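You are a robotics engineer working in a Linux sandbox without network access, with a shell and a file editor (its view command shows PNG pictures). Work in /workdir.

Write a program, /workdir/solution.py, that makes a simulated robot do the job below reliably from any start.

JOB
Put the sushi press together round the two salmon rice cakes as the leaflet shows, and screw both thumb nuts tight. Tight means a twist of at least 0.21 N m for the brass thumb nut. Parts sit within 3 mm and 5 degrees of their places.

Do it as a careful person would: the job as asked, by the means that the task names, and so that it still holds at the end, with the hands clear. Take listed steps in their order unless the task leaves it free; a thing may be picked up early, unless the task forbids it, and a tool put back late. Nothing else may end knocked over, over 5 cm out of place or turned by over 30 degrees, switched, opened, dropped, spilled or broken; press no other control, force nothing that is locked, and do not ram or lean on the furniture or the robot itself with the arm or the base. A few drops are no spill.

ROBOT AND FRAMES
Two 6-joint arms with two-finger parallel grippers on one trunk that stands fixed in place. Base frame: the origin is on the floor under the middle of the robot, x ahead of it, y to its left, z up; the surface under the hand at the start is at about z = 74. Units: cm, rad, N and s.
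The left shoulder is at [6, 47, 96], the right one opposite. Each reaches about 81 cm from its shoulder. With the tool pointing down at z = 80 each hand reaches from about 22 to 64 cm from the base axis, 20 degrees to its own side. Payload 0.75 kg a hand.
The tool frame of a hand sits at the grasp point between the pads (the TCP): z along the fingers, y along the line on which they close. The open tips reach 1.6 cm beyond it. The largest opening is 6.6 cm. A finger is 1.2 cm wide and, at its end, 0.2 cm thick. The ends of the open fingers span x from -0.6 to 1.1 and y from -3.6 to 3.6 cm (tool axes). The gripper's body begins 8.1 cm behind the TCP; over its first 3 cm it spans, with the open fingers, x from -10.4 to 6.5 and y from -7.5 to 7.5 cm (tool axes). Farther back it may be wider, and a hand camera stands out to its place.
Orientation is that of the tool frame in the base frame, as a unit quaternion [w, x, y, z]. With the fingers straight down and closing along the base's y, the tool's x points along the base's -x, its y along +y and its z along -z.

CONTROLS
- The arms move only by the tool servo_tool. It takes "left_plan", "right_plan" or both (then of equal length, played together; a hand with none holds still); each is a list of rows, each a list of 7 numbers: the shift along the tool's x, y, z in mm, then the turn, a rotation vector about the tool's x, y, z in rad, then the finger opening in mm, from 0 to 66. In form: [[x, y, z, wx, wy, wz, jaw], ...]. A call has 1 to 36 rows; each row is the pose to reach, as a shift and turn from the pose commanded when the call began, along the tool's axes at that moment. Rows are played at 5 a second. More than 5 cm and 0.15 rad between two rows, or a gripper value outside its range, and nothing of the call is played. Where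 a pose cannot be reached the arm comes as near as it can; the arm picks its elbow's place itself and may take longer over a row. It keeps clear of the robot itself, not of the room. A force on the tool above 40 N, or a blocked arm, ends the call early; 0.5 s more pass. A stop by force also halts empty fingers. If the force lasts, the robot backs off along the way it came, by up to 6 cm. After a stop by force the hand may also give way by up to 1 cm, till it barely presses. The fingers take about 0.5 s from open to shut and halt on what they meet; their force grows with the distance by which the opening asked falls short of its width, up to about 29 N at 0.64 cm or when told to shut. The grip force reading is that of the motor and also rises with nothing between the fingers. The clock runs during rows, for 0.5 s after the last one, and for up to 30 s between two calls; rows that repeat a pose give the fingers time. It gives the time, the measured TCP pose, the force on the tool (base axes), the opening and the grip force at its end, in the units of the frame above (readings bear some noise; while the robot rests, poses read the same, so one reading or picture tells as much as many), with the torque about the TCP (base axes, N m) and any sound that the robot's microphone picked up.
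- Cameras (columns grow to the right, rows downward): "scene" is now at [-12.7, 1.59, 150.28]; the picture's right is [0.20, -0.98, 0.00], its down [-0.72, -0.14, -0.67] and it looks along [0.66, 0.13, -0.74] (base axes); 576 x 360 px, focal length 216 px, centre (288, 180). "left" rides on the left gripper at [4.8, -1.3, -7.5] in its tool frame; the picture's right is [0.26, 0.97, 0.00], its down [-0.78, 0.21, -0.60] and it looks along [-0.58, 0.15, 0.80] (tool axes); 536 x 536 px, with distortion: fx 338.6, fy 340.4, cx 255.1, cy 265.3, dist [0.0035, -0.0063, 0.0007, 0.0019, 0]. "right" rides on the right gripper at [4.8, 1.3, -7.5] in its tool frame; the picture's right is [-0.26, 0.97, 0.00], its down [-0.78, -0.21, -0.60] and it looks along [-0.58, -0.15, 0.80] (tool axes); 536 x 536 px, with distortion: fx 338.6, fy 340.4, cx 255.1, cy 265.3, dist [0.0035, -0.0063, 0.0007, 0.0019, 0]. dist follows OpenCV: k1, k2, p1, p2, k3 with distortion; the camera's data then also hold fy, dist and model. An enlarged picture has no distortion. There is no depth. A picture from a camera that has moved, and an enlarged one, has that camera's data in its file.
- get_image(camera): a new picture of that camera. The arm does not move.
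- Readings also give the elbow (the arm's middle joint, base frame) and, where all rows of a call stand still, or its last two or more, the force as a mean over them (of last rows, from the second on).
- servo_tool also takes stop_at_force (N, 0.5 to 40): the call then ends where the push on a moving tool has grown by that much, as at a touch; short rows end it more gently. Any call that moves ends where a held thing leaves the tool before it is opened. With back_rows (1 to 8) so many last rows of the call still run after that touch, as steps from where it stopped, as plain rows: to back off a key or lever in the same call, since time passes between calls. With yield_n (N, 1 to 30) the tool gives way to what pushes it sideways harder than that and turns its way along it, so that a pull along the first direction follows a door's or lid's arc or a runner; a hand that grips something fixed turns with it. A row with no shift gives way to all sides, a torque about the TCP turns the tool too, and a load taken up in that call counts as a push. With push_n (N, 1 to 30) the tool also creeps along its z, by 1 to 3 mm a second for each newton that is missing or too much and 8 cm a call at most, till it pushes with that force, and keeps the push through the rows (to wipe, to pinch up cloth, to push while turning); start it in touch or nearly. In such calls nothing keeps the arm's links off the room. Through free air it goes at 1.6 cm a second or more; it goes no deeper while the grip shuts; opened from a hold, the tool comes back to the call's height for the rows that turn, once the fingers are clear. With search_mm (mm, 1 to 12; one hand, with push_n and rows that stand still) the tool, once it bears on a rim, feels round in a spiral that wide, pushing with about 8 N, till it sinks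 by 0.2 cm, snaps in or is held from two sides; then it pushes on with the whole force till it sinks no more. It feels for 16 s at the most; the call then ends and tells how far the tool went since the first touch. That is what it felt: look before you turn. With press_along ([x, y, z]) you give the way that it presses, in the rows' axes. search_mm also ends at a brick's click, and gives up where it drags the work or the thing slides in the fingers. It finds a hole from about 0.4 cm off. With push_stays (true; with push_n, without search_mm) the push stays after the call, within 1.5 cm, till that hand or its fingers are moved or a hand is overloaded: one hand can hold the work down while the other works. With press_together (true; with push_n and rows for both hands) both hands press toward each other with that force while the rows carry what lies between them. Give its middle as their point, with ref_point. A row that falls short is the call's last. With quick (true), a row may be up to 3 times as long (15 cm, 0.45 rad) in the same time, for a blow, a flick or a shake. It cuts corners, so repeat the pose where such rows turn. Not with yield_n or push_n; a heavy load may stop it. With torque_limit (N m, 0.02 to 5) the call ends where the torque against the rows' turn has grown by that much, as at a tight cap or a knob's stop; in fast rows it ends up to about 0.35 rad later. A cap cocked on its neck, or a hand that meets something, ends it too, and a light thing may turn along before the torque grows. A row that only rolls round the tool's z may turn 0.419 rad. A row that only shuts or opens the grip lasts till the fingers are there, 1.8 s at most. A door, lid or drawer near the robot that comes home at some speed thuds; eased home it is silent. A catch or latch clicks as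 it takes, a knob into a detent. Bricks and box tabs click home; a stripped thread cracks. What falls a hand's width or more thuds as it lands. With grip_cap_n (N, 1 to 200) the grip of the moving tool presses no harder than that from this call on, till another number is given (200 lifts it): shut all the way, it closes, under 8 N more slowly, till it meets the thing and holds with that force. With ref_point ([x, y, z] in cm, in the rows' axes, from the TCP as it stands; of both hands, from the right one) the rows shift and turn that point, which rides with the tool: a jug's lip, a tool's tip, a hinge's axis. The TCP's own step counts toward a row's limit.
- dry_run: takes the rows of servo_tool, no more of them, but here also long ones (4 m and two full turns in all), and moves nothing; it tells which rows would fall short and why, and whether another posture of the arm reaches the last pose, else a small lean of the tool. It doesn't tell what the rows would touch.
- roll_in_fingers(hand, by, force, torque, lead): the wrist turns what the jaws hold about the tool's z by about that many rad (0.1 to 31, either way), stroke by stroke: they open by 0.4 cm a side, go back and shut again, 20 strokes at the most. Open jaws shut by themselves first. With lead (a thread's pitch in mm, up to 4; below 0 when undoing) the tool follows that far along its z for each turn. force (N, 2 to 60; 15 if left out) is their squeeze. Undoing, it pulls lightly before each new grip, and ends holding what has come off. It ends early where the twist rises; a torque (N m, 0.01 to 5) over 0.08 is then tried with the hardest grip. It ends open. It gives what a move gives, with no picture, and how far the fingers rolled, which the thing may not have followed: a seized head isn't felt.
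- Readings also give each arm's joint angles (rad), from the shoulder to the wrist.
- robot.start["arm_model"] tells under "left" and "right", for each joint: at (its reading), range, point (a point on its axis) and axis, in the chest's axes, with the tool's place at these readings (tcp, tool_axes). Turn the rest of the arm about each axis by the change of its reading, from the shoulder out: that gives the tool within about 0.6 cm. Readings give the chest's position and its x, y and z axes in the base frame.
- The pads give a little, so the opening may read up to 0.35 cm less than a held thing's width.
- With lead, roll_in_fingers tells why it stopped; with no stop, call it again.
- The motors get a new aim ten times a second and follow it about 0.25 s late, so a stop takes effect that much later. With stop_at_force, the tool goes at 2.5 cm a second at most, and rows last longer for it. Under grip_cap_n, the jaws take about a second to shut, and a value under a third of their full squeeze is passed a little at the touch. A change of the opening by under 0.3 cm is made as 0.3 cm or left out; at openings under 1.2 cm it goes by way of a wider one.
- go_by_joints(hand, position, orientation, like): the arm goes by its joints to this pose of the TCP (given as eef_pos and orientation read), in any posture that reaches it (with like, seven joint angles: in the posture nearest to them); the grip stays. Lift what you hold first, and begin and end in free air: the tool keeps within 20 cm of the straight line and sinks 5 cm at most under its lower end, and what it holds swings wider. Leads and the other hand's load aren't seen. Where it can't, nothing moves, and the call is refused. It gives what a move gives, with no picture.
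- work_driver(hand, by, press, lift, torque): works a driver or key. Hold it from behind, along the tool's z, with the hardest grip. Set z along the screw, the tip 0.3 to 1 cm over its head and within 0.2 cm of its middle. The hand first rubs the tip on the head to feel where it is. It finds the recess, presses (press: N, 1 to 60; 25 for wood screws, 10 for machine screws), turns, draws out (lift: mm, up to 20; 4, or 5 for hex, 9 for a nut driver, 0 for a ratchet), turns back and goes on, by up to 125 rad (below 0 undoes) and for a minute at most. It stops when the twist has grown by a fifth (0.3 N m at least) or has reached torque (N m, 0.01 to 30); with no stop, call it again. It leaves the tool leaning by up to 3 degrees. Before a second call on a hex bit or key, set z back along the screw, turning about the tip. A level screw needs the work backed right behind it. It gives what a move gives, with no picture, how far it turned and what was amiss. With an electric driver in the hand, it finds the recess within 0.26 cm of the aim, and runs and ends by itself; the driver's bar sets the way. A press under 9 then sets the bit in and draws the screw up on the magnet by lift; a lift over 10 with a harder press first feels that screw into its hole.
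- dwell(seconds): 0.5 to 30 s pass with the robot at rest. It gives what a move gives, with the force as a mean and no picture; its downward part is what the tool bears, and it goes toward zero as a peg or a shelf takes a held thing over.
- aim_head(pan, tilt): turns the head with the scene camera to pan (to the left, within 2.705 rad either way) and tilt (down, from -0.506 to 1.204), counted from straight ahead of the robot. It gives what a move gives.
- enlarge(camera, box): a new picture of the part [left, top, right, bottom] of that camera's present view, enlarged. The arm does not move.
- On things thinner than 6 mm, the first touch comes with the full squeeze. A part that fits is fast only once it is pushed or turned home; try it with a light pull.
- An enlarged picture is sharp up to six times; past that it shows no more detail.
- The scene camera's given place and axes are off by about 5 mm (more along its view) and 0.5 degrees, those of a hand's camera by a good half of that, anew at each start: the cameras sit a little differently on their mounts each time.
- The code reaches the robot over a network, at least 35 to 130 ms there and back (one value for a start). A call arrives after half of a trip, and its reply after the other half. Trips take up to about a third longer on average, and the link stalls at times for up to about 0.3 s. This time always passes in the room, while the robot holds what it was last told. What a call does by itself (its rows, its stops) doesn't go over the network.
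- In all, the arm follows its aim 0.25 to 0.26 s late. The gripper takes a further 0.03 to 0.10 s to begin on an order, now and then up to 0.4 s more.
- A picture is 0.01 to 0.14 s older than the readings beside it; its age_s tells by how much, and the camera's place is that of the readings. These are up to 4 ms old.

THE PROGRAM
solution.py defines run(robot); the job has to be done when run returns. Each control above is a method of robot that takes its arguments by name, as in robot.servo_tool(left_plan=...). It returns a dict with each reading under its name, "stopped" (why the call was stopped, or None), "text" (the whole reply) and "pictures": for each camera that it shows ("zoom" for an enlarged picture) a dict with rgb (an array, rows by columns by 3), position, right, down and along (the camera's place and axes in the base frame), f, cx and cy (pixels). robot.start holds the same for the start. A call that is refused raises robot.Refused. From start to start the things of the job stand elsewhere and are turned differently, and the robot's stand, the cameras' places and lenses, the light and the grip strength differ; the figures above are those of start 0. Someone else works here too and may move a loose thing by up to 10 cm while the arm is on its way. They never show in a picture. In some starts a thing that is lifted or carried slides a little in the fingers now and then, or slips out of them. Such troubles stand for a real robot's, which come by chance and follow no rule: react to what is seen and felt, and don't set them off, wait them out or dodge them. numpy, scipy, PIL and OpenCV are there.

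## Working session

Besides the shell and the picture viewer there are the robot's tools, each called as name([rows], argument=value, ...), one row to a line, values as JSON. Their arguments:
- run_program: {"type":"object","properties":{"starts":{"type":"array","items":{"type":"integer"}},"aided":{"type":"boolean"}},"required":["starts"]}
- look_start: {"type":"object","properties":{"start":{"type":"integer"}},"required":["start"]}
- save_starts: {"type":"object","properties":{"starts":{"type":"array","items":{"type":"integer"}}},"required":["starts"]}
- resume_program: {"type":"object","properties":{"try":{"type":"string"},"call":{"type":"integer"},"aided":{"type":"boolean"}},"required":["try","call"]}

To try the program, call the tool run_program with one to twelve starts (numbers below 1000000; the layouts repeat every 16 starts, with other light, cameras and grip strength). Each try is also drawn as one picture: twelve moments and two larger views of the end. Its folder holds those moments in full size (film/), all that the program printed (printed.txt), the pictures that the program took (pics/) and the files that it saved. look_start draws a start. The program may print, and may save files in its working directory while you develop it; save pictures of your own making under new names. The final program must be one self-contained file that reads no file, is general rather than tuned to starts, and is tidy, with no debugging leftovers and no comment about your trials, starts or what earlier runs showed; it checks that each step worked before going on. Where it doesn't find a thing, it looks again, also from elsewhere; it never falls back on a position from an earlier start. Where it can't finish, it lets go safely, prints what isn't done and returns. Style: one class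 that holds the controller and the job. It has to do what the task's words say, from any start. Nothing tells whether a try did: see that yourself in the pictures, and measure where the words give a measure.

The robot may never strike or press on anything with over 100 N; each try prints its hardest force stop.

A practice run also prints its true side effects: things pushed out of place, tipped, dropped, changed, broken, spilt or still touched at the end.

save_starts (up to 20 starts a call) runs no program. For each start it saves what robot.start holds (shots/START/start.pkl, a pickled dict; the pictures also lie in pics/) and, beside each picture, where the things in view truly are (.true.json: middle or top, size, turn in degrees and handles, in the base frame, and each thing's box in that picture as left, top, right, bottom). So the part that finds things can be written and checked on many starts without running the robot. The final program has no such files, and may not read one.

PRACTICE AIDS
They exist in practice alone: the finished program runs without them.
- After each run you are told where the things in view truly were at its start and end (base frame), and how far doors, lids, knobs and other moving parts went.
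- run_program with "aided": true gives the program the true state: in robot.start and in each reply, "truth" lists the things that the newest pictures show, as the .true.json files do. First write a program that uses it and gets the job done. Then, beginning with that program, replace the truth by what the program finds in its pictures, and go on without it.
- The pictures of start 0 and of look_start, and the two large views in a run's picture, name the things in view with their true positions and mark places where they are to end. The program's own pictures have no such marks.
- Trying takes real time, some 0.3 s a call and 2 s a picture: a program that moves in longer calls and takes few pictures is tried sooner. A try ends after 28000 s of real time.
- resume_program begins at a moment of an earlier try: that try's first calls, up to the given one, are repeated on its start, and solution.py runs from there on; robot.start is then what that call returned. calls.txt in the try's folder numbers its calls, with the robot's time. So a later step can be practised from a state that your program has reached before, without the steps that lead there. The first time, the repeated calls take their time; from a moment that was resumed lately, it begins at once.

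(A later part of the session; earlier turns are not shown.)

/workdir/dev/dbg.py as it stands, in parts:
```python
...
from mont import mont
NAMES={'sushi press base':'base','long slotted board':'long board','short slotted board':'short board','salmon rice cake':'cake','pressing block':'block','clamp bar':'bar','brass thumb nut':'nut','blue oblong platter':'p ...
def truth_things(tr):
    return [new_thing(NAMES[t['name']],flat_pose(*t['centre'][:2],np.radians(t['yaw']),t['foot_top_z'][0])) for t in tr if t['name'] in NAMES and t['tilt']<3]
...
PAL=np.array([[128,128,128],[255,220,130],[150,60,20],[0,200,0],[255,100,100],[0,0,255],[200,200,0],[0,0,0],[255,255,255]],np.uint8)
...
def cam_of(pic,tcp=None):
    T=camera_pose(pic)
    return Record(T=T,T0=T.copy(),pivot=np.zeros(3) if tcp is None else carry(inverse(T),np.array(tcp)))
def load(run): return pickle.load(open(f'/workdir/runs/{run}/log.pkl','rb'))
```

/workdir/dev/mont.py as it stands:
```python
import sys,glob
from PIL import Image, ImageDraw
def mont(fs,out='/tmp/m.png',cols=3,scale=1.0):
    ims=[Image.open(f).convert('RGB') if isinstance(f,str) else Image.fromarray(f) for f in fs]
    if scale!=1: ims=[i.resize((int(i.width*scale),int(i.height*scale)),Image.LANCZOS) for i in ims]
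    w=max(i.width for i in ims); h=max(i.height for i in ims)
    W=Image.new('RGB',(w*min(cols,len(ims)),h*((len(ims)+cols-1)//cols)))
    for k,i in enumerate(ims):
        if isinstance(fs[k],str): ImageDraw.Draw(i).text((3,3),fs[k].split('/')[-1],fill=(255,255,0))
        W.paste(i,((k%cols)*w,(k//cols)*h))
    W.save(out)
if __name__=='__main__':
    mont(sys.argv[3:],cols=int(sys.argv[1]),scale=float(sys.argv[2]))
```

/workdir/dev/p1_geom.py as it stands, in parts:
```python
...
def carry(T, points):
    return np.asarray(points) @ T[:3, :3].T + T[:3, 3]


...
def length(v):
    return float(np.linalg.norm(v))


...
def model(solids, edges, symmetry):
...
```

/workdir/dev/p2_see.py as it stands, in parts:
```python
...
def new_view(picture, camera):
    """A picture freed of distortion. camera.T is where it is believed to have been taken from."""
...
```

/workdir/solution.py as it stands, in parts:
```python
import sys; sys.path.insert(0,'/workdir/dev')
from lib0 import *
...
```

View /tmp/m.png

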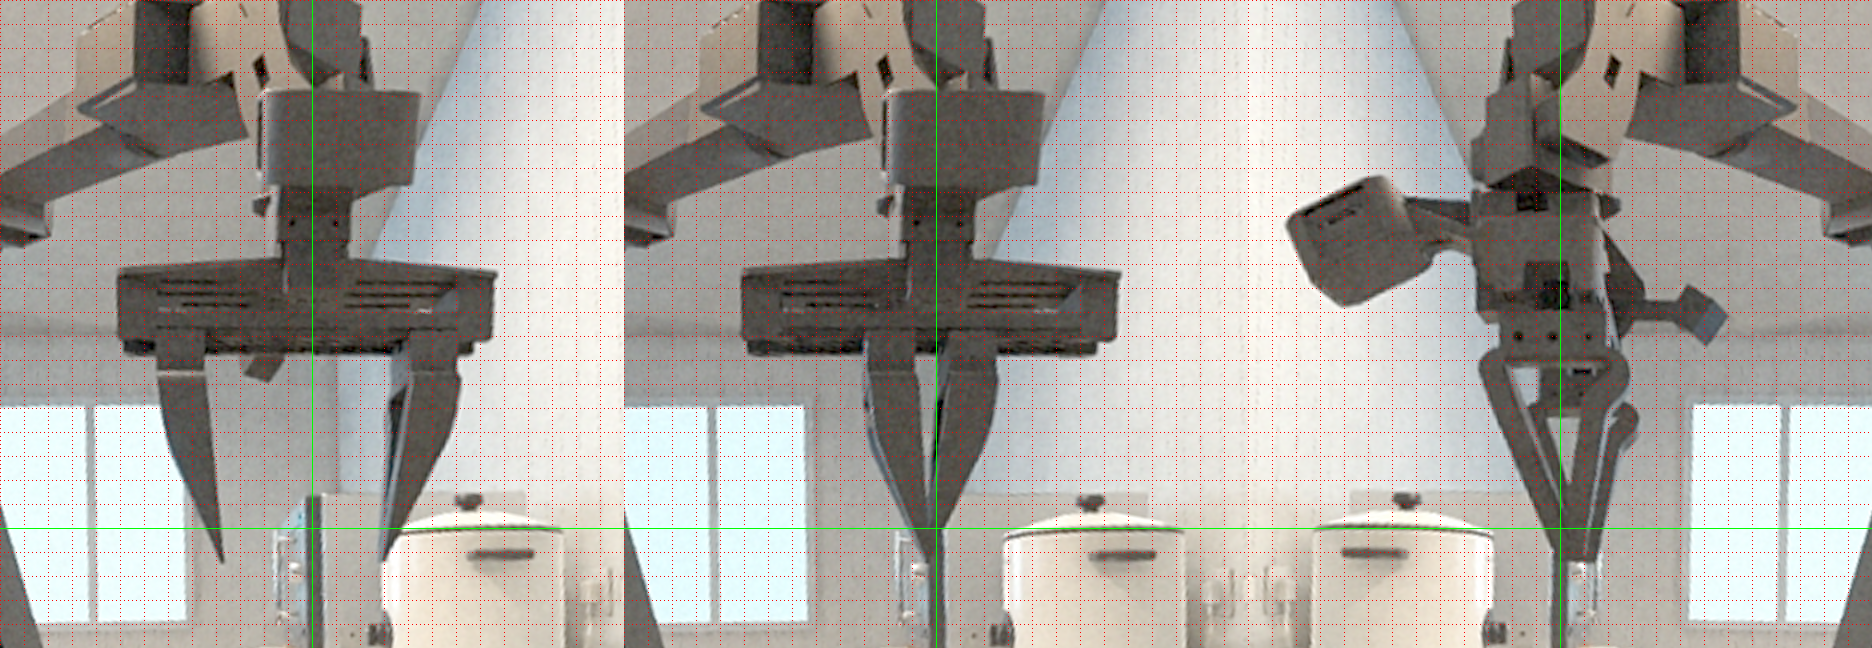

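```bash
cd /workdir/dev
cat > /tmp/a.py <<'EOF'
import sys; sys.path.insert(0,'/workdir/dev')
from dbg import *
import json,glob
ims=[]
for s in range(16):
    tr={}
    for f in glob.glob(f'/workdir/shots/{s}/pics/*.true.json'):
        d=json.load(open(f)); d=d if isinstance(d,list) else d['things']
        for t in d: tr[(t['name'],tuple(t['centre']))]=t
    th=truth_things(list(tr.values()))
    S=4.4; im=np.full((int(70*S),int(100*S),3),255,np.uint8)
    P=lambda p:np.int32(np.c_[(55-p[:,1])*S,(88-p[:,0])*S])
    for sh in (47,-47): cv2.circle(im,tuple(P(np.array([[6,sh]]))[0].tolist()),int(57*S),(180,180,255),1)
    cv2.polylines(im,[P(np.array([[22,60],[22,-60]]))],False,(0,0,0))
    cv2.polylines(im,[P(np.array([[30,-12],[42,-12],[42,15],[30,15]]))],True,(255,0,255))
    for t in th[::-1]:
        c=carry(t.T,np.concatenate([x.corners for x in t.model.solids])); h=cv2.convexHull(P(c))
        cv2.polylines(im,[h],True,PAL[min(t.model.materials[-1],7)].tolist() if t.name!='leaflet' else (0,0,0),2)
    cv2.putText(im,f'{s} n={len(th)}',(5,20),0,.6,(0,0,0)); im[-1]=0; im[:,-1]=0; ims.append(im)
    print(s,[np.round(t.T[:2,3],0).tolist()+[round(length(t.T[:2,3]-[6,-47 if t.name=='nut' else 47]))] for t in th if t.name in('nut','short board')])
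mont(ims,cols=4)
EOF
python3 /tmp/a.py
```

```text
0 [[66.0, 42.0, 60], [61.0, 34.0, 56], [61.0, 28.0, 58], [62.0, -18.0, 63], [65.0, -25.0, 63]]
1 [[58.0, 41.0, 52], [58.0, 34.0, 54], [57.0, 29.0, 54], [66.0, -16.0, 67], [70.0, -26.0, 67]]
2 [[65.0, 42.0, 59], [64.0, 36.0, 59], [66.0, 23.0, 64], [63.0, -16.0, 65], [63.0, -28.0, 60]]
3 [[64.0, 42.0, 59], [67.0, 31.0, 63], [54.0, 21.0, 54], [63.0, -18.0, 64], [64.0, -23.0, 63]]
4 [[62.0, 38.0, 56], [65.0, 32.0, 61], [61.0, 25.0, 60], [64.0, -14.0, 67], [65.0, -22.0, 64]]
5 [[64.0, 42.0, 58], [69.0, 34.0, 65], [60.0, 24.0, 59], [62.0, -16.0, 64], [68.0, -23.0, 66]]
6 [[66.0, 40.0, 60], [65.0, 32.0, 61], [59.0, 26.0, 57], [62.0, -19.0, 63], [62.0, -26.0, 60]]
7 [[72.0, 36.0, 67], [58.0, 37.0, 53], [61.0, 24.0, 60], [64.0, -14.0, 67], [65.0, -25.0, 63]]
8 [[64.0, 38.0, 59], [65.0, 31.0, 62], [60.0, 26.0, 58], [63.0, -17.0, 64], [72.0, -23.0, 70]]
9 [[56.0, 39.0, 51], [66.0, 23.0, 65], [51.0, 31.0, 48], [63.0, -16.0, 65], [69.0, -19.0, 69]]
10 [[63.0, 37.0, 58], [61.0, 22.0, 61], [59.0, 31.0, 55], [64.0, -16.0, 66], [71.0, -21.0, 70]]
11 [[61.0, 43.0, 56], [61.0, 34.0, 56], [61.0, 27.0, 59], [64.0, -17.0, 66], [71.0, -26.0, 69]]
12 [[62.0, 41.0, 56], [66.0, 34.0, 62], [61.0, 27.0, 58], [67.0, -15.0, 69], [65.0, -27.0, 62]]
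13 [[53.0, 43.0, 47], [63.0, 34.0, 58], [63.0, 28.0, 60], [64.0, -14.0, 67], [63.0, -25.0, 61]]
14 [[52.0, 43.0, 46], [58.0, 31.0, 55], [60.0, 23.0, 59], [63.0, -18.0, 64], [64.0, -26.0, 62]]
15 [[61.0, 39.0, 55], [67.0, 24.0, 65], [59.0, 29.0, 56], [62.0, -14.0, 66], [62.0, -22.0, 62]]
```

View /tmp/m.png

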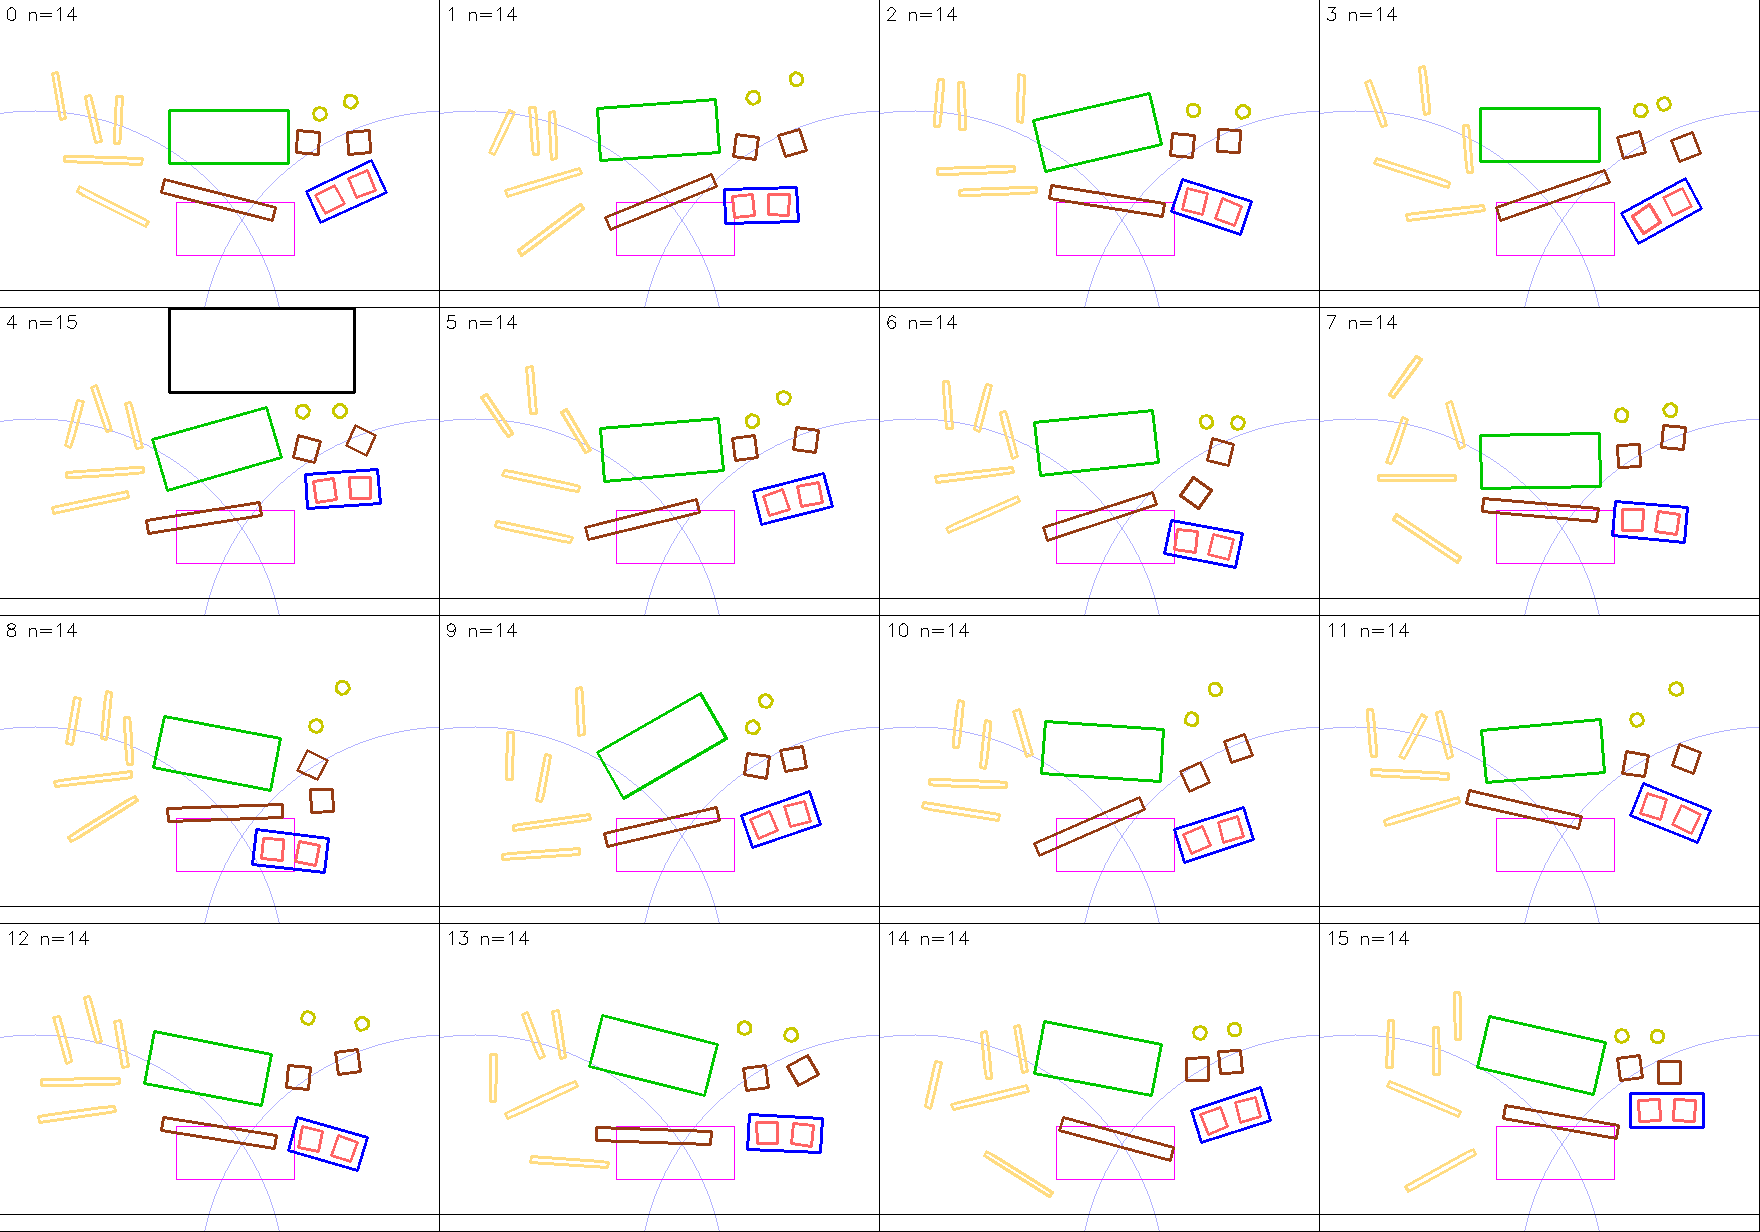

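```bash
cd /workdir/dev; export OMP_NUM_THREADS=1 OPENBLAS_NUM_THREADS=1; cat > /tmp/a.py <<'EOF'
import sys; sys.path.insert(0,'/workdir/dev')
from dbg import *
L=load('007_start17')
ims=[]
for i,(n,k,r) in enumerate(L):
    if n=='get_image' and i>len(L)-18 and i<200:
        pic=r['pictures'][k['camera']]; v=new_view(pic,cam_of(pic))
        im=(255*(v.rgb[100:400].clip(0,255)/255)**0.5).astype(np.uint8); im=cv2.resize(im,None,fx=3,fy=3,interpolation=cv2.INTER_CUBIC)
        im[::60,::6]=(255,0,0); im[::6,::60]=(255,0,0)
        if k['camera']=='left': ims.append(im)
        print(i,k,{a:b for a,b in pic.items() if a!='rgb'})
mont(ims[:2],cols=1)
EOF
python3 /tmp/a.py | head -3
```

```text
193 {'camera': 'left'} {'position': array([ 34.69,  18.92, 106.95]), 'right': array([ 0.9655,  0.2602, -0.0118]), 'down': array([ 0.2176, -0.7807,  0.5858]), 'along': array([ 0.1432, -0.5681, -0.8104]), 'f': 338.6, 'cx': 255.1, 'cy': 265.3, 'fy': 340.4, 'dist': array([ 0.0035, -0.0063,  0.0007,  0.0019,  0.    ]), 'model': 'radial', 'age_s': 0.054}
194 {'camera': 'right'} {'position': array([ 32.64, -22.9 ,  95.55]), 'right': array([-0.966 ,  0.1416,  0.2163]), 'down': array([ 0.2076, -0.0738,  0.9754]), 'along': array([0.1541, 0.9872, 0.0419]), 'f': 338.6, 'cx': 255.1, 'cy': 265.3, 'fy': 340.4, 'dist': array([ 0.0035, -0.0063,  0.0007,  0.0019,  0.    ]), 'model': 'radial', 'age_s': 0.036}
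197 {'camera': 'left'} {'position': array([ 34.69,  18.91, 106.95]), 'right': array([ 0.9655,  0.2601, -0.0128]), 'down': array([ 0.2184, -0.7818,  0.584 ]), 'along': array([ 0.1418, -0.5666, -0.8117]), 'f': 338.6, 'cx': 255.1, 'cy': 265.3, 'fy': 340.4, 'dist': array([ 0.0035, -0.0063,  0.0007,  0.0019,  0.    ]), 'model': 'radial', 'age_s': 0.05}
```

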